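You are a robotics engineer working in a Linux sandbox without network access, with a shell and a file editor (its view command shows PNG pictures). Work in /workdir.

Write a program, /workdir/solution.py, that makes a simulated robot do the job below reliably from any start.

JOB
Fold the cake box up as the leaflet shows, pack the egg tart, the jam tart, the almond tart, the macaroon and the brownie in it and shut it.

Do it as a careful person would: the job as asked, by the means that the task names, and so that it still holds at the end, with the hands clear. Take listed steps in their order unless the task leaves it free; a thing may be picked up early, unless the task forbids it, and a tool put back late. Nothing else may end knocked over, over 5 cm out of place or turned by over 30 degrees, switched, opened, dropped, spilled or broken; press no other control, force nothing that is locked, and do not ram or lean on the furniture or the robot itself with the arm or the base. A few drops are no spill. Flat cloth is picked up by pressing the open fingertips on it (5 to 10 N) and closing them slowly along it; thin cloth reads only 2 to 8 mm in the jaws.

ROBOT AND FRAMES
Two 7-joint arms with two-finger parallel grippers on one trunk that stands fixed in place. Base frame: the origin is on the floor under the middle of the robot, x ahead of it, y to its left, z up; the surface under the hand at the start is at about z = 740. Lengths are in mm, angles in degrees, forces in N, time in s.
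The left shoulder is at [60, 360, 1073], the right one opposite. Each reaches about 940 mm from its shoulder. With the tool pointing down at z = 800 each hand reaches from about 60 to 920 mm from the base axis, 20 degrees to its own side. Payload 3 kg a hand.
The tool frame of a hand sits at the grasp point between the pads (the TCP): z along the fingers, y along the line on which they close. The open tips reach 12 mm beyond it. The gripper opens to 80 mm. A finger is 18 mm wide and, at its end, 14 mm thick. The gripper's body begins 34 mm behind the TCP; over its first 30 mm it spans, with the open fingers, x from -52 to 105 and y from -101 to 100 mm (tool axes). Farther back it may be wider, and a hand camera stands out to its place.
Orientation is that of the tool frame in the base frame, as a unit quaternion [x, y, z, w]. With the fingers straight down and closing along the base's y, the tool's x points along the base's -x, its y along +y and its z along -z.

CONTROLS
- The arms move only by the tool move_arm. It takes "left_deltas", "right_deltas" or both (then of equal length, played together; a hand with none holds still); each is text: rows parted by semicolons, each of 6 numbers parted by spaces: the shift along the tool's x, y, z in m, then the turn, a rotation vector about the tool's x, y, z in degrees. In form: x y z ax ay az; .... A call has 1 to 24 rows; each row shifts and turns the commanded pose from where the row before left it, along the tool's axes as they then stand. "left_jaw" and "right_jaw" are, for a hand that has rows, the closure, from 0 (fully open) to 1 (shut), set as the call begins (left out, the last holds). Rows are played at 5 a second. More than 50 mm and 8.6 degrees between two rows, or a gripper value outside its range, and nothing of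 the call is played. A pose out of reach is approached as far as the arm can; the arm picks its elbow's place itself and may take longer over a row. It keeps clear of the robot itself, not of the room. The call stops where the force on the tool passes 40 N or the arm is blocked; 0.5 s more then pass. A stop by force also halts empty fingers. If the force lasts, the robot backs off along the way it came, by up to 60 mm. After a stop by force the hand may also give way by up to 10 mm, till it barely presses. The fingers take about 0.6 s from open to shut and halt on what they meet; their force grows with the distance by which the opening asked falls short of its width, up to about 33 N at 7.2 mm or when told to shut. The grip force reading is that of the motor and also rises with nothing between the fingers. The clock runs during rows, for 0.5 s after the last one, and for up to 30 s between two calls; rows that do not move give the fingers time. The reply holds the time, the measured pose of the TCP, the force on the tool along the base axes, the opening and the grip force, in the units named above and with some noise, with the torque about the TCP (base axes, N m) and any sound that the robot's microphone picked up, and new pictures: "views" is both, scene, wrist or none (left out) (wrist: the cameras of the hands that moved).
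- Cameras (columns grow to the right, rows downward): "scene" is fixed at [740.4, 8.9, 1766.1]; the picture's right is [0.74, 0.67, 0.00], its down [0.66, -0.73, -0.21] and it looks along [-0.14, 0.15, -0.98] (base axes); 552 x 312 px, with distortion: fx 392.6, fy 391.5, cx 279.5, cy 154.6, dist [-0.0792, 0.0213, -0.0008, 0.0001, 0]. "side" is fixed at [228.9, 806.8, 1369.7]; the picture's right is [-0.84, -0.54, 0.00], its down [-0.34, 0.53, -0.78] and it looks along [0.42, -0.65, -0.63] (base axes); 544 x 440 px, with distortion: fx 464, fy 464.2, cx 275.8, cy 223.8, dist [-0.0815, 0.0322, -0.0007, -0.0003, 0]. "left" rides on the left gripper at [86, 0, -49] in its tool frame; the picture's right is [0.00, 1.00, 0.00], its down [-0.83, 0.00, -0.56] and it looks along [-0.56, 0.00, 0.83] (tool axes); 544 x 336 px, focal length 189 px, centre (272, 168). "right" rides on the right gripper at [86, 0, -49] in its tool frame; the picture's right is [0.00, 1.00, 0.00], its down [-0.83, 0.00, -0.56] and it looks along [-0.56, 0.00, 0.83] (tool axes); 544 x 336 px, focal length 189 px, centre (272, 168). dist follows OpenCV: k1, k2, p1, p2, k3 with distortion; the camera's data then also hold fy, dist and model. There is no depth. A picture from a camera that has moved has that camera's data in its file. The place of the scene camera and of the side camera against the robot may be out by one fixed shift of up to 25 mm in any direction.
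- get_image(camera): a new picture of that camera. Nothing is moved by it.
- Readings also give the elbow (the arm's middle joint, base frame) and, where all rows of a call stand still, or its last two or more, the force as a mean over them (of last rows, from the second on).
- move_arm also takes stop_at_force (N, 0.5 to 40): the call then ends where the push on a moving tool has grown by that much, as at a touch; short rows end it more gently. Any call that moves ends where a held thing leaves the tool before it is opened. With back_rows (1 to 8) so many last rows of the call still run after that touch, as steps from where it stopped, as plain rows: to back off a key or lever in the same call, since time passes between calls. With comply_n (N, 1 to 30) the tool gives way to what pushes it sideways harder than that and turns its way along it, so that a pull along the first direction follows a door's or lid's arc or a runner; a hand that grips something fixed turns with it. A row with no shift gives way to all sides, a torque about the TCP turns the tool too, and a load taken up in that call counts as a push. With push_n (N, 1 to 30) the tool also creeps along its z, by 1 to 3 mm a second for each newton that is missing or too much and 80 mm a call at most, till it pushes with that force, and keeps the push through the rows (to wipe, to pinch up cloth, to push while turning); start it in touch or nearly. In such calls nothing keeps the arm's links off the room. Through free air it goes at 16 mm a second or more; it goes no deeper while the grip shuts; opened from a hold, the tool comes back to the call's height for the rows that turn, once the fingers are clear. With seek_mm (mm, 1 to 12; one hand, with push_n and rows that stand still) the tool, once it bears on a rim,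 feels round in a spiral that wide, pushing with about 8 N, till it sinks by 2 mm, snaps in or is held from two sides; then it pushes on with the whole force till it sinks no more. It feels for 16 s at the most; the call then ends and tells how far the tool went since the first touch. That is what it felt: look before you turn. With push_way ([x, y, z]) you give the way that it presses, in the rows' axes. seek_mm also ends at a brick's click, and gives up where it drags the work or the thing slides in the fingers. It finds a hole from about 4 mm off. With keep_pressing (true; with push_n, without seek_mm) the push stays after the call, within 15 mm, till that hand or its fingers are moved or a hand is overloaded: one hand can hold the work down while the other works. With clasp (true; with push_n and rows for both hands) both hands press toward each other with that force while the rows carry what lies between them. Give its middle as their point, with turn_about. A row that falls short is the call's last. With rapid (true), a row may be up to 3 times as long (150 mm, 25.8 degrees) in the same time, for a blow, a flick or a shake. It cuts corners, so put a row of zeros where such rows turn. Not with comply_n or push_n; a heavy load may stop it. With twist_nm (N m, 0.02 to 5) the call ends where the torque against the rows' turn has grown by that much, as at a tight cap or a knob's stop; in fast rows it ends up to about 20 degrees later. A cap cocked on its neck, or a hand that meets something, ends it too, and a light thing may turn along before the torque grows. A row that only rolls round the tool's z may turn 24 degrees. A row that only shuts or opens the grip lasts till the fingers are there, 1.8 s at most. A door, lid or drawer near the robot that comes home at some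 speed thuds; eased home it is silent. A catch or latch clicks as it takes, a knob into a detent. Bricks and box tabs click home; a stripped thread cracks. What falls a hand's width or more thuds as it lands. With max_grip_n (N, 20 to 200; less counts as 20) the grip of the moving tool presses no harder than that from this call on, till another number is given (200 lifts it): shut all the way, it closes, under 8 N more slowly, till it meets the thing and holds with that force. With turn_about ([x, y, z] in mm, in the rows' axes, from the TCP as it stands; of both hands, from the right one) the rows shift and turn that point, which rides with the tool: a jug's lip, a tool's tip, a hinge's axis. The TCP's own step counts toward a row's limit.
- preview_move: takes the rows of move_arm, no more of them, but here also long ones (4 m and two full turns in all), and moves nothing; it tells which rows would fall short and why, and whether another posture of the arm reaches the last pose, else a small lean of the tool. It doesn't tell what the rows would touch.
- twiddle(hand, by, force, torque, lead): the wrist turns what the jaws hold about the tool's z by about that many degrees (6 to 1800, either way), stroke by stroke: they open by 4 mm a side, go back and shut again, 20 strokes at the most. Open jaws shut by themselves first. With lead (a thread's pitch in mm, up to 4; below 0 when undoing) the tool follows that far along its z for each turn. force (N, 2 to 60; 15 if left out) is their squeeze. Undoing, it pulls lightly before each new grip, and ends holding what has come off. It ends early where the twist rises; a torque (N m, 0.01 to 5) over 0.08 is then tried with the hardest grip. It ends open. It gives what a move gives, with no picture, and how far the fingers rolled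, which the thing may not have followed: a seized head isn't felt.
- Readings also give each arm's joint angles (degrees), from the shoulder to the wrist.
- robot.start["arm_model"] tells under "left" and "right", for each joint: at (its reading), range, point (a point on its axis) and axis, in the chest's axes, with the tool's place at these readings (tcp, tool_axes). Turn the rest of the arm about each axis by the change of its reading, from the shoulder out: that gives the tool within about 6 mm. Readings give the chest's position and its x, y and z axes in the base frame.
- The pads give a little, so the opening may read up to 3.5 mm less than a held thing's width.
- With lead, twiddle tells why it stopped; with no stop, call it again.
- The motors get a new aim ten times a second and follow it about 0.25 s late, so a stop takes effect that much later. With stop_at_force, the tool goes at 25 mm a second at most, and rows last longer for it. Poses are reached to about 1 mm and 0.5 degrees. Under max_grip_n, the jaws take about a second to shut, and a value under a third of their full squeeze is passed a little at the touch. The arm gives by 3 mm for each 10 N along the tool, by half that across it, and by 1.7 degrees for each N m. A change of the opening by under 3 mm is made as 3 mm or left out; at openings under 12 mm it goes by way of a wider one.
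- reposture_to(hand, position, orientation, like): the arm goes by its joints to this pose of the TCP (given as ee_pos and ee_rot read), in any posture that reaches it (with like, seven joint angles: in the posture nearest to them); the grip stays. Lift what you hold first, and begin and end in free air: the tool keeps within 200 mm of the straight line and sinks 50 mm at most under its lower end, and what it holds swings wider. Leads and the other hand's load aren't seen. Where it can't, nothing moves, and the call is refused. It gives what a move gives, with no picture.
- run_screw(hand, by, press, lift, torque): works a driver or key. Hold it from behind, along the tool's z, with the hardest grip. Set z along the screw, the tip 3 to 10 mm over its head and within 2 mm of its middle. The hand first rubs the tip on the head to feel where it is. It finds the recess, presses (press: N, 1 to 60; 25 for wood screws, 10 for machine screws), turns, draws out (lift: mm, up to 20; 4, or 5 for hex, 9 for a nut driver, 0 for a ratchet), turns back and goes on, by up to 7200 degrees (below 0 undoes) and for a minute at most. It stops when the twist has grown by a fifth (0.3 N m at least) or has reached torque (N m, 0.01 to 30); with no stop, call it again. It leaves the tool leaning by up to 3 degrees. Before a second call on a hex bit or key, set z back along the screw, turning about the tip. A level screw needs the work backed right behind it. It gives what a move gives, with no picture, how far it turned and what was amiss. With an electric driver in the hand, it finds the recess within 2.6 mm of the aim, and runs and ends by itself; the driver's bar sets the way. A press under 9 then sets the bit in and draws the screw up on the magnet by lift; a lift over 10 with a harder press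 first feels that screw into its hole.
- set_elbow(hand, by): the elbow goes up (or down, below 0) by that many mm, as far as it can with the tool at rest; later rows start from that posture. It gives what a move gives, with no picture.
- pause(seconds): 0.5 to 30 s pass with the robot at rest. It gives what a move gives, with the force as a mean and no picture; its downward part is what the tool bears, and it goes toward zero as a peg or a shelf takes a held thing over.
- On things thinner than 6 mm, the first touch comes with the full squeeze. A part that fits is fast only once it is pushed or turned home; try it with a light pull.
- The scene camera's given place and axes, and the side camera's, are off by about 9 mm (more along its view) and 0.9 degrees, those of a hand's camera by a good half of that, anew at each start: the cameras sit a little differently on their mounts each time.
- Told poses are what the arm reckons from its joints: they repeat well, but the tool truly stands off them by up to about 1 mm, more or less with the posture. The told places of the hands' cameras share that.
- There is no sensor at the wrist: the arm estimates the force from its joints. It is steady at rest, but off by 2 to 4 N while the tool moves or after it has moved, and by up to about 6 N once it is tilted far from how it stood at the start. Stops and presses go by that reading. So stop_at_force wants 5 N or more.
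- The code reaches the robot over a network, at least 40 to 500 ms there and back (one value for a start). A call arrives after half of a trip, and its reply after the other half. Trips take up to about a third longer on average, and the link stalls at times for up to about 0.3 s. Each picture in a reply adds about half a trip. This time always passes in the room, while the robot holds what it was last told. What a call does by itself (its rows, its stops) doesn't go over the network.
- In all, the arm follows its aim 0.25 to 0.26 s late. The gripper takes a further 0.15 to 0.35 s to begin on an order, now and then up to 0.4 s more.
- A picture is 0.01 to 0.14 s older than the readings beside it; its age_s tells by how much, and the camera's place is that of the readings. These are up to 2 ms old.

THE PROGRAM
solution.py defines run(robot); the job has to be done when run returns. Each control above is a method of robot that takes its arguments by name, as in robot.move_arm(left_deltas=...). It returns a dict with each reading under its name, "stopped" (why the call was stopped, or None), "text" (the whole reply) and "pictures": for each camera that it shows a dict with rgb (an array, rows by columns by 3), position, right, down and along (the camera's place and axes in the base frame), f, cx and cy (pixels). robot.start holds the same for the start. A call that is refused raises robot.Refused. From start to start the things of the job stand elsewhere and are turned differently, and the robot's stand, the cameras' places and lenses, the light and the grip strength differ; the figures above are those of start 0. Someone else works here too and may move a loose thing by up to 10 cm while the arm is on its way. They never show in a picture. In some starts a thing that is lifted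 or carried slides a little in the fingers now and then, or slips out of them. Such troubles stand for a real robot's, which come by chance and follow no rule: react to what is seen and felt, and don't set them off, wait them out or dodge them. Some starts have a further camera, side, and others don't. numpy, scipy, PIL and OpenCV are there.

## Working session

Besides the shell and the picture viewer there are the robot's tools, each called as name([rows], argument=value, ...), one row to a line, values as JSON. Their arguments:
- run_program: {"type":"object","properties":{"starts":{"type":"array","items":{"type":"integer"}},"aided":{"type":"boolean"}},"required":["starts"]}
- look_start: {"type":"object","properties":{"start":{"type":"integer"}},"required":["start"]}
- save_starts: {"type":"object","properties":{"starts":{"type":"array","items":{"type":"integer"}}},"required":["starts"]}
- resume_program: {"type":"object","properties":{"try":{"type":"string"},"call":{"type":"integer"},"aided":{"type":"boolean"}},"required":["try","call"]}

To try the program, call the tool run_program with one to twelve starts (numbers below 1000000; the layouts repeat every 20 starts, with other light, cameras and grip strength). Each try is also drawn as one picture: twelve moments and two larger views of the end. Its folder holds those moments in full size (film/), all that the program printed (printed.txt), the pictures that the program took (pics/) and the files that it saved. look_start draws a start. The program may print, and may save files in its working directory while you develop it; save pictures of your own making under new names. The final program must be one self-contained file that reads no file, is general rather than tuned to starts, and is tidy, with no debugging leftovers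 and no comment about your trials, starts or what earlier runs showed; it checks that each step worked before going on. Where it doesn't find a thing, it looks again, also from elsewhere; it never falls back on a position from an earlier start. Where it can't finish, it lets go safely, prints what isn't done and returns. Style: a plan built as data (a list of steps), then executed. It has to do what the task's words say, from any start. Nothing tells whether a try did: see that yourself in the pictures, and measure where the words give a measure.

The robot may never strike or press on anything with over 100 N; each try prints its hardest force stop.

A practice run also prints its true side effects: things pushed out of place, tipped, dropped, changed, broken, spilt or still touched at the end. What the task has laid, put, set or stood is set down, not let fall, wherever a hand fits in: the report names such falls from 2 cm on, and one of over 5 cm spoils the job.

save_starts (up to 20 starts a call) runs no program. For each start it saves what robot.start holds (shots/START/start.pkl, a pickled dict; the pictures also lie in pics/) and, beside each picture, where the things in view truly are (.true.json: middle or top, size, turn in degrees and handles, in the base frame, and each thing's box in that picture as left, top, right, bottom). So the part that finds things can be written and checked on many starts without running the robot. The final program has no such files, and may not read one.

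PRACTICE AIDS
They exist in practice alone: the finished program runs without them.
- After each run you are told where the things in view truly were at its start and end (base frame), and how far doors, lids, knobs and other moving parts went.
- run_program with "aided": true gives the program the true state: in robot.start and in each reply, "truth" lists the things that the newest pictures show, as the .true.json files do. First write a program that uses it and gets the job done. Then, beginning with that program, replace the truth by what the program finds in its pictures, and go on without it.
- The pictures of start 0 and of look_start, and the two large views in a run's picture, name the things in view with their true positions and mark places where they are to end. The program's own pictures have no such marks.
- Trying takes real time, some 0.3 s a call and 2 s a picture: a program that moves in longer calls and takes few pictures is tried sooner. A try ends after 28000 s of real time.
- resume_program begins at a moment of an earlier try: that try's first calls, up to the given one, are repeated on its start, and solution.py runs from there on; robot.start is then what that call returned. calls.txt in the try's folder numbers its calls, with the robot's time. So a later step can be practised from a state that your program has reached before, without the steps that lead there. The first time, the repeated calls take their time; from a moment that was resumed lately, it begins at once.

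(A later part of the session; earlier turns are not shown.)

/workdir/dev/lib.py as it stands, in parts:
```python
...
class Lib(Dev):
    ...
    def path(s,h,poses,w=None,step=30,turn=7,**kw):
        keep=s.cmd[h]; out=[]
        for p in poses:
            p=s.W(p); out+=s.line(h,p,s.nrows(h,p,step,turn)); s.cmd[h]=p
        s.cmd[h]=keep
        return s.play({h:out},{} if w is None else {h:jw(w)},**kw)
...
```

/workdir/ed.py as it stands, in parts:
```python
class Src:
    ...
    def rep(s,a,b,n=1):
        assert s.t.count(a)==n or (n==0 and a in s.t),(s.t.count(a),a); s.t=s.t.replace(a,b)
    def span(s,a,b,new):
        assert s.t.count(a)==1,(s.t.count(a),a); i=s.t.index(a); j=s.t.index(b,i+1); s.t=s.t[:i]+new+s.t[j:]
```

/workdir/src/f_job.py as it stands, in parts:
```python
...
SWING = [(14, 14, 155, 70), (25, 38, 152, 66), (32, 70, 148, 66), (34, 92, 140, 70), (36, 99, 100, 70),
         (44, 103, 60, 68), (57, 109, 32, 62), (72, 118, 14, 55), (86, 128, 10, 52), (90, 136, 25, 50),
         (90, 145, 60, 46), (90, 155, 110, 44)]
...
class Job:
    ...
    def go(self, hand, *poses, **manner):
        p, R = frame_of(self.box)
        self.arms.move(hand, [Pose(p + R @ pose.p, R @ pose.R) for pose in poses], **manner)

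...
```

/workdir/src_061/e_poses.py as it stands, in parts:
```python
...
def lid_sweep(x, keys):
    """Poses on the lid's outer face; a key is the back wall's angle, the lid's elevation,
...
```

```bash
cd /workdir && cat src/a_head.py src/g_plan.py && cat build && cat dev/hook.py
```

```text
"""Fold the cake box, pack the five pastries in it and shut it.

Lengths are in mm, angles in degrees, forces in N. The box frame lies on the table under the
middle of the base: x across the box (the left side is at -x), y toward the lid, z up.
"""
from collections import namedtuple
from contextlib import suppress
from functools import partial
from itertools import combinations, product

import cv2
import numpy as np
from scipy.spatial.transform import Rotation

X, Y, Z = np.eye(3)
TABLE = 740.0
Pose = namedtuple("Pose", "p R")


class Trouble(Exception):
    """A step did not work."""


# ---------------------------------------------------------------- geometry

def sin(angle):
    return np.sin(np.radians(angle))


def cos(angle):
    return np.cos(np.radians(angle))


def vec(*values):
    return np.array(values, float)


def unit(v):
    return v / np.maximum(np.linalg.norm(v, axis=-1, keepdims=True), 1e-9)


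def heading(angle):
    return vec(cos(angle), sin(angle), 0)


def turn(axis, angle):
    return cv2.Rodrigues(np.radians(angle) * unit(axis))[0]


def wrap(angle, period=360):
    return (angle + period / 2) % period - period / 2


# ---------------------------------------------------------------- the plan

# The review is the look that tells how things stand after the step has failed.
Step = namedtuple("Step", "what action review")


def crease_step(what, action, name):
    return Step(what.format(name), partial(action, name=name), partial(Job.look_at, name=name))


PLAN = [
    Step("find the blank, the table's edge and the pastries", Job.survey, Job.find_blank),
    crease_step("fold up the {}", Job.fold_left_side, "left side"),
    crease_step("fold up the {}", Job.fold_right_side, "right side"),
    Step("slide the blank back onto the table", Job.move_to_work, Job.look_at_sides),
    *(Step(f"set the {side} upright", partial(Job.set_side_upright, name=side), Job.look_at_sides)
      for side in SIDES),
    *(crease_step("fold in the {}", Job.fold_ear, ear) for ear in EARS),
    Step("fold up the front wall", Job.raise_front, Job.look_at_front),
    Step("slide the tray next to the pastries", Job.move_to_pastries, Job.look_at_front),
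    Step("lock the inner wall's tabs", Job.lock_front, Job.look_at_front),
    crease_step("fold up the {}", Job.raise_back, "back wall"),
    *(crease_step("fold the {}", Job.fold_lid_flap, flap)
      for flap in ("right lid wing", "left lid wing", "lid flap")),
    Step("look into the open box", Job.inspect_tray, Job.let_go),
    *(Step(f"pack the {name}", partial(Job.pack, name=name), Job.inspect_tray) for name in PASTRIES),
    Step("shut the lid", Job.shut, Job.look_at_lid),
]
ATTEMPTS = 4


def carry_out(job, step):
    """Try a step a few times, letting go and looking afresh in between."""
    for attempt in range(ATTEMPTS):
        try:
            if attempt:
                step.review(job)
            step.action(job)
            return True
        except (Trouble, job.arms.robot.Refused) as trouble:
            print(f"Could not {step.what}: {trouble}")
            job.let_go()
    return False


def run(robot):
    job = Job(robot)
    for number, step in enumerate(PLAN):
        if not carry_out(job, step):
            print("Not done:", "; ".join(each.what for each in PLAN[number:]))
            return
    print("The box is folded, packed and shut.")
#!/usr/bin/env python3
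"""build [final] | [last=N] [from=runs/DIR:STEP] [exp=name]"""
import sys,glob,pickle,base64
src=''.join(open(f).read() for f in sorted(glob.glob('/workdir/src/[a-g]_*.py')))
o=dict(a.split('=') for a in sys.argv[1:] if '=' in a)
if 'final' not in sys.argv:
    src+=open('/workdir/dev/hook.py').read()
    if 'last' in o: src+=f"LAST={o['last']}\n"
    if 'from' in o:
        d,s=o['from'].split(':'); n,st=pickle.load(open(f'/workdir/runs/{d}/states.pkl','rb'))[int(s)]
        src+=f"STATE={base64.b64encode(st)!r}; FIRST={s}; CALL={n}\n"; print('resume',d,'call',n)
    if 'exp' in o: src+=open(f"/workdir/dev/{o['exp']}.py").read()
compile(src,'solution.py','exec'); open('/workdir/solution.py','w').write(src)


# ================= dev hook =================
import sys, pickle, time, base64
np.set_printoptions(precision=1, suppress=True, linewidth=220)
SH={'left side':'LS','right side':'RS','left front ear':'LF','right front ear':'RF','left back ear':'LB','right back ear':'RB','front wall':'FW','wall top':'WT','inner wall':'IW','back wall':'BW','lid':'LID','left lid wing':'LW','right lid wing':'RW','lid flap':'FL'}
LOG=open('log.txt','w')
def log(*a): print(*a,file=LOG,flush=True)
def where():
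    f=sys._getframe(1); out=[]
    while f:
        n=f.f_code.co_name
        if f.f_globals is globals() and n not in('move','go','call','where','run','carry_out','view','lf','settle'): out.append(f'{n}:{f.f_lineno}')
        f=f.f_back
    return '<'.join(out[:3])
class Spy:
    def __init__(s,robot,n=0):
        s.r=robot; s.start=robot.start; s.Refused=robot.Refused; s.n=n; s.job=None; s.T={}; s.seen={}; s.clock=0; s.last=robot.start
    def __getattr__(s,name):
        def call(**k):
            try: r=getattr(s.r,name)(**k)
            except s.Refused as e:
                log('REFUSED',name,where(),str(e)[:200]); raise
            s.n+=1; s.clock=r.get('clock',s.clock); s.last=r
            if 'truth' in r and r.get('pictures'):
                s.seen={t['name']:t for t in r['truth']}; s.T.update(s.seen)
            if name in('move_arm','set_elbow','reposture_to'):
              for h in('left','right'):
                if h+'_deltas' not in k and k.get('hand')!=h: continue
                p,R=frame_of(s.job.box); q=R.T@(np.array(r[h+'_ee_pos'])-p)
                notes=[l[:160] for l in r['text'].split('\n') if not l.startswith(('clock','left_','right_','chest','left joints allow','right joints allow','stops so far','stopped in'))]
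                log(f"  {s.n} t{s.clock:.0f} {h[0]} {where()} n{k.get(h+'_deltas','').count(';')+1} p{q} F{R.T@np.array(r[h+'_contact_force'])} o{r[h+'_opening']:.0f}/{r[h+'_grasp_force']:.0f} q{np.round(r[h+'_joint angles']).astype(int)}",'STOP '+str(r['stopped'])[:80] if r['stopped'] else '',*notes)
              if WATCH and any(w in where() for w in WATCH) and name=='move_arm':
                for c in WATCHCAM: s.snap('',c)
            elif name=='get_image' and 'snap' not in where(): log(f"  {s.n} t{s.clock:.0f} pic {k['camera']} {where()}")
            return r
        return call
    def truth(s):
        b=s.seen.get('cake box',{})
        return f"{b.get('centre')} {b.get('yaw')} tilt{b.get('tilt')} "+' '.join(f"{SH[n[9:]]}={s.seen[n]['now']:.0f}" for n in sorted(s.seen) if n[9:] in SH and abs(s.seen[n]['now'])>0.5)
    def snap(s,tag,*cams):
        for c in cams or('scene',):
            try: s.get_image(camera=c)
            except s.Refused: continue
            log('SNAP',tag,c,s.truth())
def est(b): return f"[{b['x']:.1f}, {b['y']:.1f}] {b['yaw']:.1f} "+' '.join(f'{SH[h]}={b[h]:.0f}' for h in sorted(HINGES) if abs(b[h])>0.5)
_lf=Job.look
def lf(s,*a,**k):
    t=time.process_time()
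    try:
        v=_lf(s,*a,**k); log('LOOK est',est(s.box),f'agree {agreement(s.box,[v],card(PANELS),100):.2f} cpu {time.process_time()-t:.1f}'); return v
    finally:
        if s.arms.robot.seen: log('     tru',s.arms.robot.truth())
Job.look=lf
_spot=Job.spot
def sp(s,name,*a):
    r=_spot(s,name,*a); t=s.arms.robot.seen.get(name,{})
    log('SPOT',name,r and np.array([r[k] for k in('x','y','z','yaw')]),'tru',t.get('centre'),t.get('yaw'),t.get('tilt')); return r
Job.spot=sp
_la=difference
def difference(a,b):
    r=_la(a,b); name=sys._getframe(1).f_locals['name']; t=SPY.seen.get(name,{})
    log('HELD',name,'%.2f'%r,'tru',t and np.array(t['centre'])-SPY.job.arms.measured('right').p,t.get('tilt')); return r
_ff=front_lies_flat
def front_lies_flat(st,view):
    flat, front = {**st, **dict.fromkeys(FRONT, 0.0)}, card(FRONT, outline_only=True)
    fit(flat, [view], front, {"x": 2, "y": 2, "front wall": 4}, (5, 3, 2))
    log('FLAT %.2f'%agreement(flat,[view],front)); return _ff(st,view)
_le=lid_elevation
def lid_elevation(st,views):
    r=_le(st,views); log('LID elevation',r,'tru',SPY.truth()); return r
_print=print
def print(*a,**k):
    _print(*a,**k)
    if 'file' not in k: log('PRINT',*a)
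def dump(job): return {**{k:v for k,v in vars(job).items() if k!='arms'},'aim':{h:tuple(p) for h,p in job.arms.aim.items()},'reply':{k:v for k,v in job.arms.reply.items() if k.startswith(('left_','right_'))}}
WATCH=(); WATCHCAM=("right",); STATE=None; FIRST=0; LAST=99; CALL=0
def run(robot):
    global SPY
    SPY=spy=Spy(robot,CALL); states={}
    if STATE: d=pickle.loads(base64.b64decode(STATE)); spy.start=d.pop('reply')
    job=spy.job=Job(spy)
    if STATE:
        job.arms.aim={h:Pose(*p) for h,p in d.pop('aim').items()}; vars(job).update(d)
    for number,step in enumerate(PLAN):
        if number<FIRST: continue
        states[number]=(spy.n,pickle.dumps(dump(job))); pickle.dump(states,open('states.pkl','wb'))
        if number>LAST: break
        log(f'STEP {number} call {spy.n} t{spy.clock:.0f} {step.what}')
        if not carry_out(job,step):
            print('FAILED at step',number,'call',spy.n); return
        if number==0: log('edge',job.edge,'pastries',job.pastries,'est',est(job.box),np.array([job.box[k] for k in MOUNT['left']+MOUNT['right']]))
    if EXPERIMENT: EXPERIMENT(job,spy)
    print('done, calls',spy.n)
EXPERIMENT=None
```

```bash
cd /workdir && sed -n 268,462p src/f_job.py
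```

```text
    def drive_over(self, hand, fold, start, top):
        """With the fork standing and wide open, bend the flap to the top angle and let it back."""
        lean_now, opening = fork_setting(fold, start)[0], 80
        for angle in (*np.arange(start, top), top):
            lean, wanted = fork_setting(fold, angle)
            if opening - wanted >= 3.3 or abs(lean - lean_now) > 3 or angle == top:
                lean_now, opening = lean, wanted if opening - wanted >= 3.1 else opening
                self.go(hand, self.stand_fork(hand, fold, lean, opening, 8.5),
                        opening=opening, step=8, swivel=4)
        self.go(hand, self.stand_fork(hand, fold, lean_now, opening, 4), step=3)
        for angle in np.linspace(top, SPRING_BACK * top - 14, 5)[1:]:
            lean, opening = fork_setting(fold, angle)
            self.go(hand, self.stand_fork(hand, fold, lean, opening, 4), opening=opening, step=12)
        self.go(hand, *(shifted(self.at(hand), z * Z) for z in (4, 8, 14, 30, 55, 80)))

    def lift_hooked(self, hand, fold, top):
        """The outer finger is under the flap's edge: stand the fork up and bend the flap."""
        self.go(hand, hook(fold, fold.hinge - (fold.length - 8.5) * fold.inward + 23 * Z, -10),
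                step=3, swivel=3)
        self.bear_down(hand, self.stand_fork(hand, fold, -2, 80, 8))
        self.drive_over(hand, fold, fold.leans[0][0] + 3, top)

    def bend_further(self, name, top):
        """Come down astride a flap that already stands, and bend it further."""
        fold = FOLDS[name]
        start = max(self.box[name] - 12, 45)
        lean = fork_setting(fold, start)[0]
        self.travel("left", shifted(fork(fold, lean, 80), 55 * Z - 6 * fold.inward), opening=80)
        self.go("left", shifted(fork(fold, lean, 80), 8 * Z - 6 * fold.inward), step=15)
        self.bear_down("left", self.stand_fork("left", fold, lean, 80, 10))
        self.drive_over("left", fold, start, top)

    def settle(self, name, bend):
        """Call bend with a growing top angle until the crease rests where it should."""
        for _ in range(3):
            top = self.next_bend(name)
            if top is None or top == self.bent.get(name) == BENDS[name].most:
                break
            bend(top)
            self.bent[name] = top
        if self.next_bend(name) and self.box[name] < BENDS[name].low - 5:
            raise Trouble(f"the {name} springs back to {self.box[name]:.0f} degrees")

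    # ------------------------------------------------------------ the sides

    def place(self, gap):
        """The x, y and yaw of the box this far from the pastries, within reach of both arms."""
        y = max(self.board_side + gap, 110)
        x = np.clip(640 - 0.4 * y, self.edge + 100, self.edge + 170)
        stretch = np.linalg.norm((vec(x, y, TABLE) - SHOULDER["right"]))
        return x, y, -np.clip((stretch - 750) / 4, 0, 24)

    def drag_to_edge(self, point):
        """Drag the blank by the fingertips until this point of it is just short of the table's edge."""
        for _ in range(5):
            p, R = frame_of(self.box)
            dx = self.edge + 14 - 9 * abs(R[0, 1]) - (p + R @ point)[0]
            dy = self.place(BLANK_GAP)[1] - p[1]
            if -5 < dx < 4 and abs(dy) < 15:
                return
            way = np.array([(np.clip(dx, -abs(dy), 0), dy, 0), (dx, dy, 0)]) @ R / 0.94
            press = tips_at(vec(0, 65, 2 * HALF_CARD - 5), attitude(Y))
            self.travel("left", shifted(press, 13 * Z), opening=0)
            self.bear_down("left", press)
            self.go("left", *(shifted(press, each) for each in way), step=10)
            self.go("left", shifted(self.at("left"), 20 * Z), step=7)
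            self.box.update(x=p[0] + dx, y=p[1] + dy)
            self.look(60)
        raise Trouble("the blank does not follow the fingers")

    def fold_left_side(self, name):
        """Let the side jut out over the table's edge and hook it from below."""
        if self.box[name] > 50:
            return
        hand, other, fold = "right", "left", FOLDS[name]
        if np.linalg.norm(vec(self.edge + 100, self.place(BLANK_GAP)[1], TABLE) - SHOULDER[hand]) > 820:
            hand, other, fold = other, hand, fold._replace(hinge=fold.hinge * X, camera=Y)
        self.drag_to_edge(fold.hinge)
        rim = fold.hinge - fold.length * fold.inward - 5.5 * Z
        self.park(other)
        self.travel(hand, shifted(hook(fold, rim - 9 * X, -20), 30 * Z), opening=80)
        self.go(hand, hook(fold, rim - 9 * X, -20), hook(fold, rim + 7 * X, -20), step=7)
        for lean in (-19, -2):
            self.bear_down(hand, self.stand_fork(hand, fold, lean, 80, 10))
        self.drive_over(hand, fold, 23, fold.leans[-1][0])
        self.park("right")
        self.look_at(name)
        if self.box[name] < 55:
            raise Trouble("the left side is not up")

    def fold_right_side(self, name):
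        """Tip the blank over the table's edge, so that a finger gets under the far side."""
        overhang = 40
        if self.box[name] > 42:
            return
        self.park("left")
        self.pinch("right", -1, -20)
        self.slide("right", self.edge + 86.5 - overhang, self.place(BLANK_GAP)[1])
        self.box["left side"] = 90.0
        self.look(230)
        fold, grip = FOLDS[name], self.at("right")
        pivot = vec(self.edge - self.box["x"], 0, 0)
        rim = Pose(fold.hinge + (fold.length - 6) * X, grip.R)
        lever = rim.p[0] + 6 - pivot[0]
        high, low = np.degrees(46 / lever), np.degrees(28 / lever)
        under = hook(fold, swung(rim, pivot, -Y, low).p, -28)
        self.travel("left", shifted(under, 25 * X + 70 * Z), opening=80)
        self.go("right", swung(shifted(grip, -Z), pivot, -Y, high), step=3, swivel=3)
        self.go("left", shifted(under, 25 * X), step=15)
        self.go("left", under, step=6)
        self.go("right", swung(shifted(grip, -Z), pivot, -Y, low - 1), step=3, swivel=3)
        self.unpinch("right")
        self.park("right")
        self.lift_hooked("left", fold, fold.leans[-1][0])
        self.look_at(name)
        if self.box[name] <= 42:
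            raise Trouble("the right side is not up")

    def move_to_work(self):
        place = self.place(WORK_GAP)
        self.park("left")
        self.pinch("right", -1, -20)
        self.slide("right", *place)
        self.unpinch("right")
        self.park("right")
        self.look_at_sides()
        self.check_place(place)

    def check_place(self, place):
        if np.linalg.norm(frame_of(self.box).p[:2] - place[:2]) > 15:
            raise Trouble("the box did not come along")

    def set_side_upright(self, name):
        """The right hand holds the opposite wall, the left one pushes this one over."""
        side = -1 if "left" in name else 1

        def bend(top):
            self.park("left")
            self.pinch("right", -side, -58, lean=25)
            self.heave("right", -7)
            start = self.box[name] - 14
            self.travel("left", shifted(at_side(side, start), 35 * Z), opening=0)
            self.go("left", at_side(side, start), step=12)
            self.go("left", *(at_side(side, angle) for angle in (*np.arange(start, top, 6), top, top)))
            self.go("left", *(at_side(side, angle) for angle in np.linspace(top, 78, 9)[1:]),
                    *(shifted(at_side(side, 78), z * Z) for z in (12, 35, 65)))
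            self.unpinch("right")
            self.park("right")
            self.look_at_sides()
        self.settle(name, bend)

    # ------------------------------------------------------------ the ears and the front

    def fold_ear(self, name):
        """One hand holds the side wall, the other sweeps the ear round."""
        side, end = -1 if "left" in name else 1, -1 if "front" in name else 1
        worker, holder = ("right", "left") if end < 0 else ("left", "right")

        def bend(top):
            self.park(worker)
            self.pinch(holder, side, 70 if end < 0 else -58)
            self.heave(holder, -3)
            start = self.box[name] - 35
            self.travel(worker, shifted(at_ear(side, end, start, gap=8), 30 * Z), opening=0)
            self.go(worker, at_ear(side, end, start, gap=8), step=15)
            self.go(worker, *(at_ear(side, end, angle) for angle in (*np.arange(start, top, 10), top, top)))
            self.go(worker, *(at_ear(side, end, angle) for angle in np.linspace(top, 100, 6)[1:]),
                    *(shifted(at_ear(side, end, 100), z * Z) for z in (10, 25, 50, 75)))
            if worker == "right":
                self.park("right")
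            self.unpinch(holder)
            self.park("right")
            self.look_at(name)
        self.settle(name, bend)

    def raise_front(self):
        """Raise the front wall and roll its top and the inner wall over, without locking them."""
        x, R = -62, attitude(Y, -Y, 45)
        self.park("right")
        self.pinch("left", -1, 35)
        self.slide("left", *self.place(WORK_GAP)[:2])
        self.heave("left", 65)
        self.travel("right", tips_at(vec(x, -218, 54), R), opening=0)
        self.go("right", tips_at(vec(x, -203, 30), R), tips_at(vec(x, -182, 19), R), step=8)
        self.heave("left", -6)
        self.go("right", *(under_panel(-1, FRONT_HINGE + x * X, angle, 80, min(37 + 0.4 * angle, 50))
                           for angle in np.arange(20, 89, 4)))
        top = vec(x, -89, 50)
        for first, last in ((90, 185), (185, 205), (205, 225)):
            self.go("right", *(under_panel(-1, top + 0.2 * (angle - 90) * X, angle, 36,
                                           np.interp(angle, (90, 220), (50, 35)))
                               for angle in np.arange(first, last + 1, 5)))
            if self.arms.push("right") > 15:
                break
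        self.go("right", *(under_panel(-1, top + 22 * X, angle, 40, 45)
```

```bash
cd /workdir && cat src/d_arms.py src/e_poses.py && cat dev/wswing.py dev/wshut.py; cat lg sm; cat ed.py
```

```text
# ---------------------------------------------------------------- the arms

TIP, FINGER, PAD = 12.2, 14.0, 17.8  # tips beyond the TCP, a finger's thickness, a pad's height
SIDE_OF = {"left": 1, "right": -1}
SHOULDER = {hand: vec(60, 360 * side, TABLE) for hand, side in SIDE_OF.items()}


def attitude(camera, toward=X, lean=0):
    """The tool pointing down with its camera to one side, the wrist leaning toward another."""
    z = -(sin(lean) * toward + cos(lean) * Z)
    x = unit(camera - z * (camera @ z))
    return np.stack([x, np.cross(z, x), z], axis=1)


def tips_at(point, R):
    return Pose(point - TIP * R[:, 2], R)


def shifted(pose, by):
    return Pose(pose.p + by, pose.R)


def at_height(pose, z):
    return shifted(pose, (z - pose.p[2]) * Z)


def drawn_back(pose, distance):
    return shifted(pose, -distance * pose.R[:, 2])


def swung(pose, pivot, axis, angle):
    R = turn(axis, angle)
    return Pose(pivot + R @ (pose.p - pivot), R @ pose.R)


def swing_and_twist(hand, R):
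    """The tool's lean as a rotation vector, and its turn within the range that the wrist has."""
    swing = unit(np.cross(-Z, R[:, 2])) * np.degrees(np.arccos(np.clip(-R[2, 2], -1, 1)))
    x = Rotation.from_rotvec(-swing, degrees=True).apply(R[:, 0])
    middle = -45 * SIDE_OF[hand]
    return np.r_[swing, middle + wrap(np.degrees(np.arctan2(-x[1], -x[0])) - middle)]


def between(hand, start, end, step, swivel):
    """Evenly spaced poses from start to end, at most step mm and swivel degrees apart."""
    a, b = swing_and_twist(hand, start.R), swing_and_twist(hand, end.R)
    count = max(np.linalg.norm(end.p - start.p) / step, np.linalg.norm(b - a) / swivel, 1)
    poses = []
    for share in np.linspace(0, 1, int(np.ceil(count - 1e-6)) + 1)[1:]:
        angles = a + share * (b - a)
        R = Rotation.from_rotvec(angles[:3], degrees=True).as_matrix() @ turn(Z, angles[3])
        poses.append(Pose(start.p + share * (end.p - start.p), R @ attitude(-X)))
    return poses


def row(start, end):
    rotation = Rotation.from_matrix(start.R.T @ end.R).as_rotvec(degrees=True)
    return " ".join(f"{v:.6f}" for v in (*(start.R.T @ (end.p - start.p) / 1000), *rotation))


class Arms:
    """Moves the hands through poses in the base frame and keeps track of what they were told."""

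    def __init__(self, robot):
        self.robot, self.reply, self.clicks = robot, robot.start, 0
        self.aim = {hand: self.measured(hand) for hand in SIDE_OF}

    def measured(self, hand):
        return Pose(vec(*self.reply[f"{hand}_ee_pos"]),
                    Rotation.from_quat(self.reply[f"{hand}_ee_rot"]).as_matrix())

    def opening(self, hand):
        return self.reply[f"{hand}_opening"]

    def push(self, hand):
        return self.reply[f"{hand}_contact_force"][2]

    def view(self, hand):
        picture = self.robot.get_image(camera=hand)["pictures"][hand]
        return View(hand, picture, self.measured(hand), self.opening(hand))

    def move(self, hand, poses, opening=None, step=35, swivel=7, touch=None):
        """Go through the poses; with touch, only until the hand is pushed back that hard."""
        options, interruptions = {"stop_at_force": touch} if touch else {}, 0
        if opening is not None:
            options[f"{hand}_jaw"] = float(np.clip(1 - opening / 80, 0, 1))
        while poses:
            poses = [pose for start, end in zip([self.aim[hand], *poses], poses)
                     for pose in between(hand, start, end, step, swivel)]
            played, poses = poses[:24], poses[24:]
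            rows = "; ".join(map(row, [self.aim[hand], *played], played))
            self.reply = self.robot.move_arm(**{f"{hand}_deltas": rows}, **options)
            self.clicks += self.reply["text"].partition("heard:")[2].count("click")
            stopped, short = self.reply["stopped"], "out of reach" in self.reply["text"]
            self.aim[hand] = self.measured(hand) if stopped or short else played[-1]
            if stopped and "held thing" in stopped and interruptions < 4:
                # Soft food sets this stop off too; a picture later tells whether it is still held.
                here, interruptions = self.aim[hand], interruptions + 1
                gaps = [np.linalg.norm(p - here.p) + 100 * np.linalg.norm(R - here.R) for p, R in played]
                poses = played[int(np.argmin(gaps)):] + poses
            elif stopped and touch:
                return
            elif stopped or short:
                raise Trouble(f"the {hand} arm stopped: {stopped or 'out of reach'}")


# ---------------------------------------------------------------- hand poses in the box frame

# A flap is folded with the hand as a fork: the inner finger stands on the parent panel and pins it,
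# the outer one hooks under the flap and drives it over as the jaws close and the wrist leans in.
# Card springs back by about two fifths, so each crease is bent past where it is to rest.
Fold = namedtuple("Fold", "hinge inward length camera stand leans")
NEAR_LEANS = ((20, -2), (25, -2), (35, 2), (45, 6), (58, 12), (70, 16), (80, 20), (90, 23),
              (100, 26), (110, 28), (130, 26), (138, 24))
FAR_LEANS = ((20, -2), (25, -2), (35, 2), (45, 6), (58, 11), (70, 15), (80, 17), (108, 19))
WIDE_LEANS = ((30, -2), (45, 2), (60, 7), (75, 13), (90, 19), (105, 23), (115, 24), (130, 24),
              (150, 20), (160, 14.7), (170, 7.8), (178, 1.8))
FOLDS = {
    "left side": Fold(vec(-86.5, -60, 0), X, 48, -Y, 41, NEAR_LEANS),
    "right side": Fold(vec(86.5, 55, 0), -X, 48, Y, 41, FAR_LEANS),
    "left lid wing": Fold(vec(-82.1, 240, 0), X, 40, Y, 50, WIDE_LEANS),
    "right lid wing": Fold(vec(82.1, 240, 0), -X, 40, -Y, 50, WIDE_LEANS),
    "lid flap": Fold(vec(20, 312, 0), -Y, 40, -X, 50, WIDE_LEANS),
}
FRONT_HINGE, BACK_HINGE = vec(0, -91.6, HALF_CARD), vec(0, 91.7, HALF_CARD)
WALL, PINCH_HEIGHT, CLEAR_HEIGHT = 48.0, 41.0, 115.0


def fork_setting(fold, angle):
    """The lean and the opening at which the outer finger holds the flap at this angle."""
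    lean = np.interp(angle, *zip(*fold.leans))
    heel, slope = FINGER * (lean > 0), angle - lean
    stand = fold.stand + heel
    rise = PAD * (slope < 90) + stand * sin(lean) + HALF_CARD * (cos(lean) + cos(slope))
    contact = min(fold.length, rise / sin(slope))
    return lean, stand * cos(lean) + contact * cos(slope) + HALF_CARD * (sin(slope) - sin(lean)) - heel


def fork(fold, lean, opening):
    """The inner finger standing on the parent panel."""
    heel = FINGER * (lean > 0)
    across = cos(lean) * fold.inward - sin(lean) * Z
    foot = fold.hinge + (fold.stand + heel) * fold.inward + 2 * HALF_CARD * Z
    return tips_at(foot - (opening / 2 + heel) * across, attitude(fold.camera, fold.inward, lean))


def hook(fold, corner, lean):
    """The open hand with the upper corner of its outer pad at this point."""
    R = attitude(fold.camera, fold.inward, lean)
    return tips_at(corner + 40 * (cos(lean) * fold.inward - sin(lean) * Z) + PAD * R[:, 2], R)


def at_side(side, angle):
    """The shut left fingers on the outer face of a side wall that stands at this angle."""
    along, outward = vec(side * cos(angle), 0, sin(angle)), vec(side * sin(angle), 0, -cos(angle))
    reach = vec(WALL if angle < 90 else 39, 0, 39)  # a wall that leans out is met at its edge
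    contact = vec(86.5 * side, 25, HALF_CARD) + reach * along + HALF_CARD * outward
    return tips_at(contact + vec(FINGER * side, 0, 9 * sin(22)), attitude(Y, Y, 22))


def at_ear(side, end, angle, gap=0):
    """Shut fingers on the outer face of an ear that stands at this angle."""
    along = vec(-side * sin(angle), end * cos(angle), 0)
    outward = vec(side * cos(angle), end * sin(angle), 0)
    offset = HALF_CARD + gap + np.abs(outward) @ (16, 9, 0)
    R = attitude(end * Y, end * Y, np.interp(angle, (0, 150), (10, 25)))
    return tips_at(vec(86.5 * side, 88.2 * end, 30) + 36 * along + offset * outward, R)


def under_panel(end, pivot, elevation, reach, lean):
    """Shut fingers, leaning out, on the outer face of a panel at the front (-1) or back (1)."""
    R = attitude(-end * Y, end * Y, lean)
    along = vec(0, end * cos(elevation), sin(elevation))
    outward = vec(0, end * sin(elevation), -cos(elevation))
    return tips_at(pivot + reach * along + (HALF_CARD + 9 * abs(outward @ R[:, 0])) * outward, R)


def lid_hinge(wall):
    return BACK_HINGE + WALL * vec(0, cos(wall), sin(wall))


def lid_sweep(x, keys):
    """Poses on the lid's outer face; a key is the back wall's angle, the lid's elevation,
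    the distance from the lid's hinge and the hand's lean."""
    def pose(wall, elevation, reach, lean):
        return under_panel(1, lid_hinge(wall) + x * X, elevation, reach, lean)
    poses = [pose(*keys[0])]
    for a, b in zip(keys, keys[1:]):
        count = 2 + int(np.linalg.norm(pose(*a).p - pose(*b).p) / 12)
        poses += [pose(*key) for key in np.linspace(a, b, count + 1)[1:]]
    return poses


def inside_lid(point, wall, elevation):
    """Where the middle of a fingertip is that rests on this point of the lid's inner face."""
    along, inward = vec(0, cos(elevation), sin(elevation)), vec(0, -sin(elevation), cos(elevation))
    return (lid_hinge(wall) + point[0] * X + (point[1] - BACK_HINGE[1] - WALL) * along
            + (HALF_CARD + 9 * sin(elevation)) * inward)


def astride_front(inner_y, z, opening):
    """The jaws astride the front wall, with the inner pad's lower edge at this place."""
    return tips_at(vec(0, inner_y - opening / 2, z), attitude(X))


def on_inner_wall(wall, elevation):
    """The y and z of the inner pad as it bears on the inner wall's outer face."""
    def along(angle):
        return vec(0, -cos(angle), sin(angle))
    point = (FRONT_HINGE + WALL * along(wall) + 6.8 * along((wall + elevation) / 2 + 17)
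             + 38 * along(elevation) + HALF_CARD * along(elevation - 90))
    return point[1] - FINGER * np.clip((180 - elevation) / 40, 0, 1), point[2]

WATCH=(); WATCHCAM=('scene',)
_ls=lid_sweep
def _swing(job):
    spy=job.arms.robot; go=job.go
    def slow(hand,*poses,**k):
        if hand=='left' and len(poses)>30:
            for i in range(0,len(poses),5): go(hand,*poses[i:i+5],**k); spy.snap('','side')
        else: go(hand,*poses,**k)
    job.go=slow
    job.swing_lid(-12); spy.snap('swung','side')
    job.let_go(); spy.snap('let go','side','scene')
    job.look_at_lid()
    job.shut(); spy.snap('end','side')
PLAN[23]=Step("swing experiment",_swing,Job.let_go); ATTEMPTS=1
WATCH=('swing_lid','shut:','tuck_flap'); WATCHCAM=('scene',)
#!/bin/bash
# lg DIR [fromstep] : compact log
awk -v s="STEP ${2:-0} " 'index($0,s)==1{p=1} p||s=="STEP 0 "' /workdir/runs/$1/log.txt | sed 's/ q\[[^]]*\]//; s/travel:[0-9]*<//; s/  */ /g; s/\[ /[/g; s/SNAP  *[a-z]* //; s/ tilt0//' | cut -c1-${3:-150}
#!/bin/bash
# sm RUN : one-line-per-event summary of all starts of a run
for d in /workdir/runs/$1_start*; do echo "== $(basename $d): $(grep -c . $d/log.txt) lines, last $(grep '^STEP' $d/log.txt | tail -1 | cut -c1-60)"; awk '/^STEP/{s=$2} /PRINT|LID elev|REFUSED/{print "  s" s, substr($0,1,170)} /STOP/ && !/held thing/{i=index($0,"STOP"); print "  s" s, $1,$3,$4, substr($0,i,70)}' $d/log.txt; done
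class Src:
    def __init__(s,n): import glob; s.p=glob.glob(f'/workdir/src/{n}_*.py')[0]; s.t=open(s.p).read()
    def __enter__(s): return s
    def __exit__(s,e,*a):
        if e is None: open(s.p,'w').write(s.t)
    def rep(s,a,b,n=1):
        assert s.t.count(a)==n or (n==0 and a in s.t),(s.t.count(a),a); s.t=s.t.replace(a,b)
    def span(s,a,b,new):
        assert s.t.count(a)==1,(s.t.count(a),a); i=s.t.index(a); j=s.t.index(b,i+1); s.t=s.t[:i]+new+s.t[j:]
```

```bash
cd /workdir && cat > tmp/e.py <<'EOF'
import sys; sys.path.insert(0,'/workdir')
from ed import Src
with Src('f') as s:
    s.span('\nSWING = [','\n\ndef carried_by','''# Keys of lid_sweep. Near its hinge, the push on the lid also keeps the back wall upright;
# once that hinge has been bent it gives easily, and the push has to move there sooner.
FIRST_SWING = [(14, 14, 155, 70), (25, 38, 152, 66), (48, 68, 148, 64), (60, 89, 130, 70),
               (70, 105, 80, 68), (80, 118, 45, 60), (90, 132, 42, 52), (90, 145, 60, 46),
               (90, 155, 110, 44)]
LATER_SWING = [(14, 14, 155, 70), (25, 38, 152, 66), (32, 70, 148, 66), (34, 92, 140, 70),
               (36, 99, 100, 70), (44, 103, 60, 68), (57, 109, 32, 62), (72, 118, 18, 55),
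               (86, 128, 28, 52), (90, 136, 42, 50), (90, 145, 60, 46), (90, 155, 110, 44)]
''')
    s.rep('''        # The push moves down to the lid's hinge, so that the back wall is upright before the wings enter.
        self.go("left", *lid_sweep(x, SWING))
''','''        self.go("left", *lid_sweep(x, LATER_SWING if "lid" in self.bent else FIRST_SWING))
        self.bent["lid"] = 65
''')
EOF
python3 tmp/e.py && sed -n 25,45p src/f_job.py && ./build from=063_start2:23 exp=wswing
```

```text
    "right side": (0, {"left side": (60, 110), "right side": (0, 110)}),
    **{ear: (0, {ear: (0, 120)}) for ear in EARS},
    "back wall": (210, {"back wall": (0, 60), "lid": (0, 48)}),
    **{name: (FOLDS[name].hinge[1] - 25, {**LYING, name: (0, 120)}) for name in LID[2:]},
}

# Keys of lid_sweep. Near its hinge, the push on the lid also keeps the back wall upright;
# once that hinge has been bent it gives easily, and the push has to move there sooner.
FIRST_SWING = [(14, 14, 155, 70), (25, 38, 152, 66), (48, 68, 148, 64), (60, 89, 130, 70),
               (70, 105, 80, 68), (80, 118, 45, 60), (90, 132, 42, 52), (90, 145, 60, 46),
               (90, 155, 110, 44)]
LATER_SWING = [(14, 14, 155, 70), (25, 38, 152, 66), (32, 70, 148, 66), (34, 92, 140, 70),
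               (36, 99, 100, 70), (44, 103, 60, 68), (57, 109, 32, 62), (72, 118, 18, 55),
               (86, 128, 28, 52), (90, 136, 42, 50), (90, 145, 60, 46), (90, 155, 110, 44)]


def carried_by(hinge):
    """The panels that turn with a hinge."""
    return [hinge] + [name for child in HINGES if MODEL[child].parent == hinge
                      for name in carried_by(child)]

resume 063_start2 call 535
```

resume_program(try="063_start2", call=535, aided=true)

```text
start 2: the program ran to its end; ended at 1201 s after 108 calls; force stops 0; side effects: none; picture: runs/065_start2/film.png
truly, at the start (base frame, mm): cake box middle [520.0, 210.0, 741.0], turned -7.0 degrees; egg tart middle [499.0, -38.0, 761.0], turned -91.0 degrees; cake box inside top [520.0, 211.0, 743.0], turned -7.0 degrees; jam tart middle [497.0, -122.0, 761.0], turned -87.0 degrees; almond tart middle [584.0, -39.0, 761.0], turned -83.0 degrees; macaroon middle [582.0, -123.0, 762.0], turned -79.0 degrees; brownie middle [668.0, -82.0, 761.0], turned -75.0 degrees; cake box right side middle [630.0, 196.0, 741.0], turned to 0.0 degrees (shut 90.0, open 0.0); cake box back wall middle [535.0, 325.0, 741.0], turned to -0.0 degrees (shut 90.0, open 0.0); cake box right back ear middle [644.0, 310.0, 741.0], turned to 0.0 degrees (shut 90.0, open 0.0); blue saucer middle [670.0, -300.0, 758.0], turned -90.0 degrees; cake box front wall middle [505.0, 95.0, 741.0], turned to -0.0 degrees (shut 90.0, open 0.0); cake box left side middle [410.0, 224.0, 741.0], turned to 0.0 degrees (shut 90.0, open 0.0); cake box right front ear middle [614.0, 79.0, 741.0], turned to -0.0 degrees (shut 90.0, open 0.0); cake box left back ear middle [425.0, 338.0, 741.0], turned to 0.0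 degrees (shut 90.0, open 0.0); cake box wall top middle [502.0, 68.0, 741.0], turned to -0.0 degrees (shut 90.0, open 0.0)
truly, at the end (base frame, mm): cake box inside top [513.0, 140.0, 743.0], turned 1.0 degrees; brown pastry board middle [583.0, -81.0, 745.0], turned -91.0 degrees; cake box back wall middle [512.0, 231.0, 766.0], turned to 87.4 degrees (shut 90.0, open 0.0); cake box wall top middle [514.0, 50.0, 790.0], turned to 84.9 degrees (shut 90.0, open 0.0); cake box front wall middle [514.0, 47.0, 766.0], turned to 89.4 degrees (shut 90.0, open 0.0); cake box inner wall middle [514.0, 54.0, 766.0], turned to 94.2 degrees (shut 90.0, open 0.0); cake box lid flap middle [514.0, 58.0, 768.0], turned to 86.4 degrees (shut 90.0, open 0.0); cake box lid middle [513.0, 146.0, 788.0], turned to 93.3 degrees (shut 90.0, open 0.0); cake box right lid wing middle [594.0, 143.0, 770.0], turned to 91.7 degrees (shut 90.0, open 0.0); cake box left lid wing middle [432.0, 142.0, 770.0], turned to 93.4 degrees (shut 90.0, open 0.0); cake box right side middle [600.0, 139.0, 766.0], turned to 89.3 degrees (shut 90.0, open 0.0); cake box left side middle [426.0, 138.0, 766.0], turned to 89.8 degrees (shut 90.0, open 0.0); blue saucer middle [670.0, -300.0, 758.0], turned -90.0 degrees; cake box leaflet middle [865.0, 299.0, 873.0], turned -78.0 degrees; white serving board middle [765.0, -300.0, 745.0], turned -90.0 degrees; glass holder middle [790.0, -297.0, 775.0], turned -90.0 degrees
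truly, parts that move: cake box right side turns from 90 (shut) to 0 (open) degrees: 0 at the start, 0 to 89.3 on the way, 89.3 at the end; cake box back wall turns from 90 (shut) to 0 (open) degrees: -0 at the start, -0 to 90.6 on the way, 87.4 at the end; cake box right back ear turns from 90 (shut) to 0 (open) degrees: 0 at the start, 0 to 90.8 on the way, 89.6 at the end; cake box front wall turns from 90 (shut) to 0 (open) degrees: -0 at the start, -0 to 89.6 on the way, 89.4 at the end; cake box left side turns from 90 (shut) to 0 (open) degrees: 0 at the start, 0 to 90.1 on the way, 89.8 at the end; cake box right front ear turns from 90 (shut) to 0 (open) degrees: -0 at the start, -0 to -0 on the way, -0 at the end; cake box left back ear turns from 90 (shut) to 0 (open) degrees: 0 at the start, 0 to 90.9 on the way, 89.4 at the end; cake box wall top turns from 90 (shut) to 0 (open) degrees: -0 at the start, -0 to 84.9 on the way, 84.9 at the end
done, calls 643
```

```bash
cd /workdir && ./build && python3 mock2.py 0 2>&1 | tail -3; rm -rf src_059 src_060; cp -r src src_066
```

```text
layout 0 edge 391 pmax -35.0 448 calls 903 s
    find the blank, the ta | l picture:864 lim4j7
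    fold up the front wall | r raise_front:1168 clear(13,l5,l6)
```

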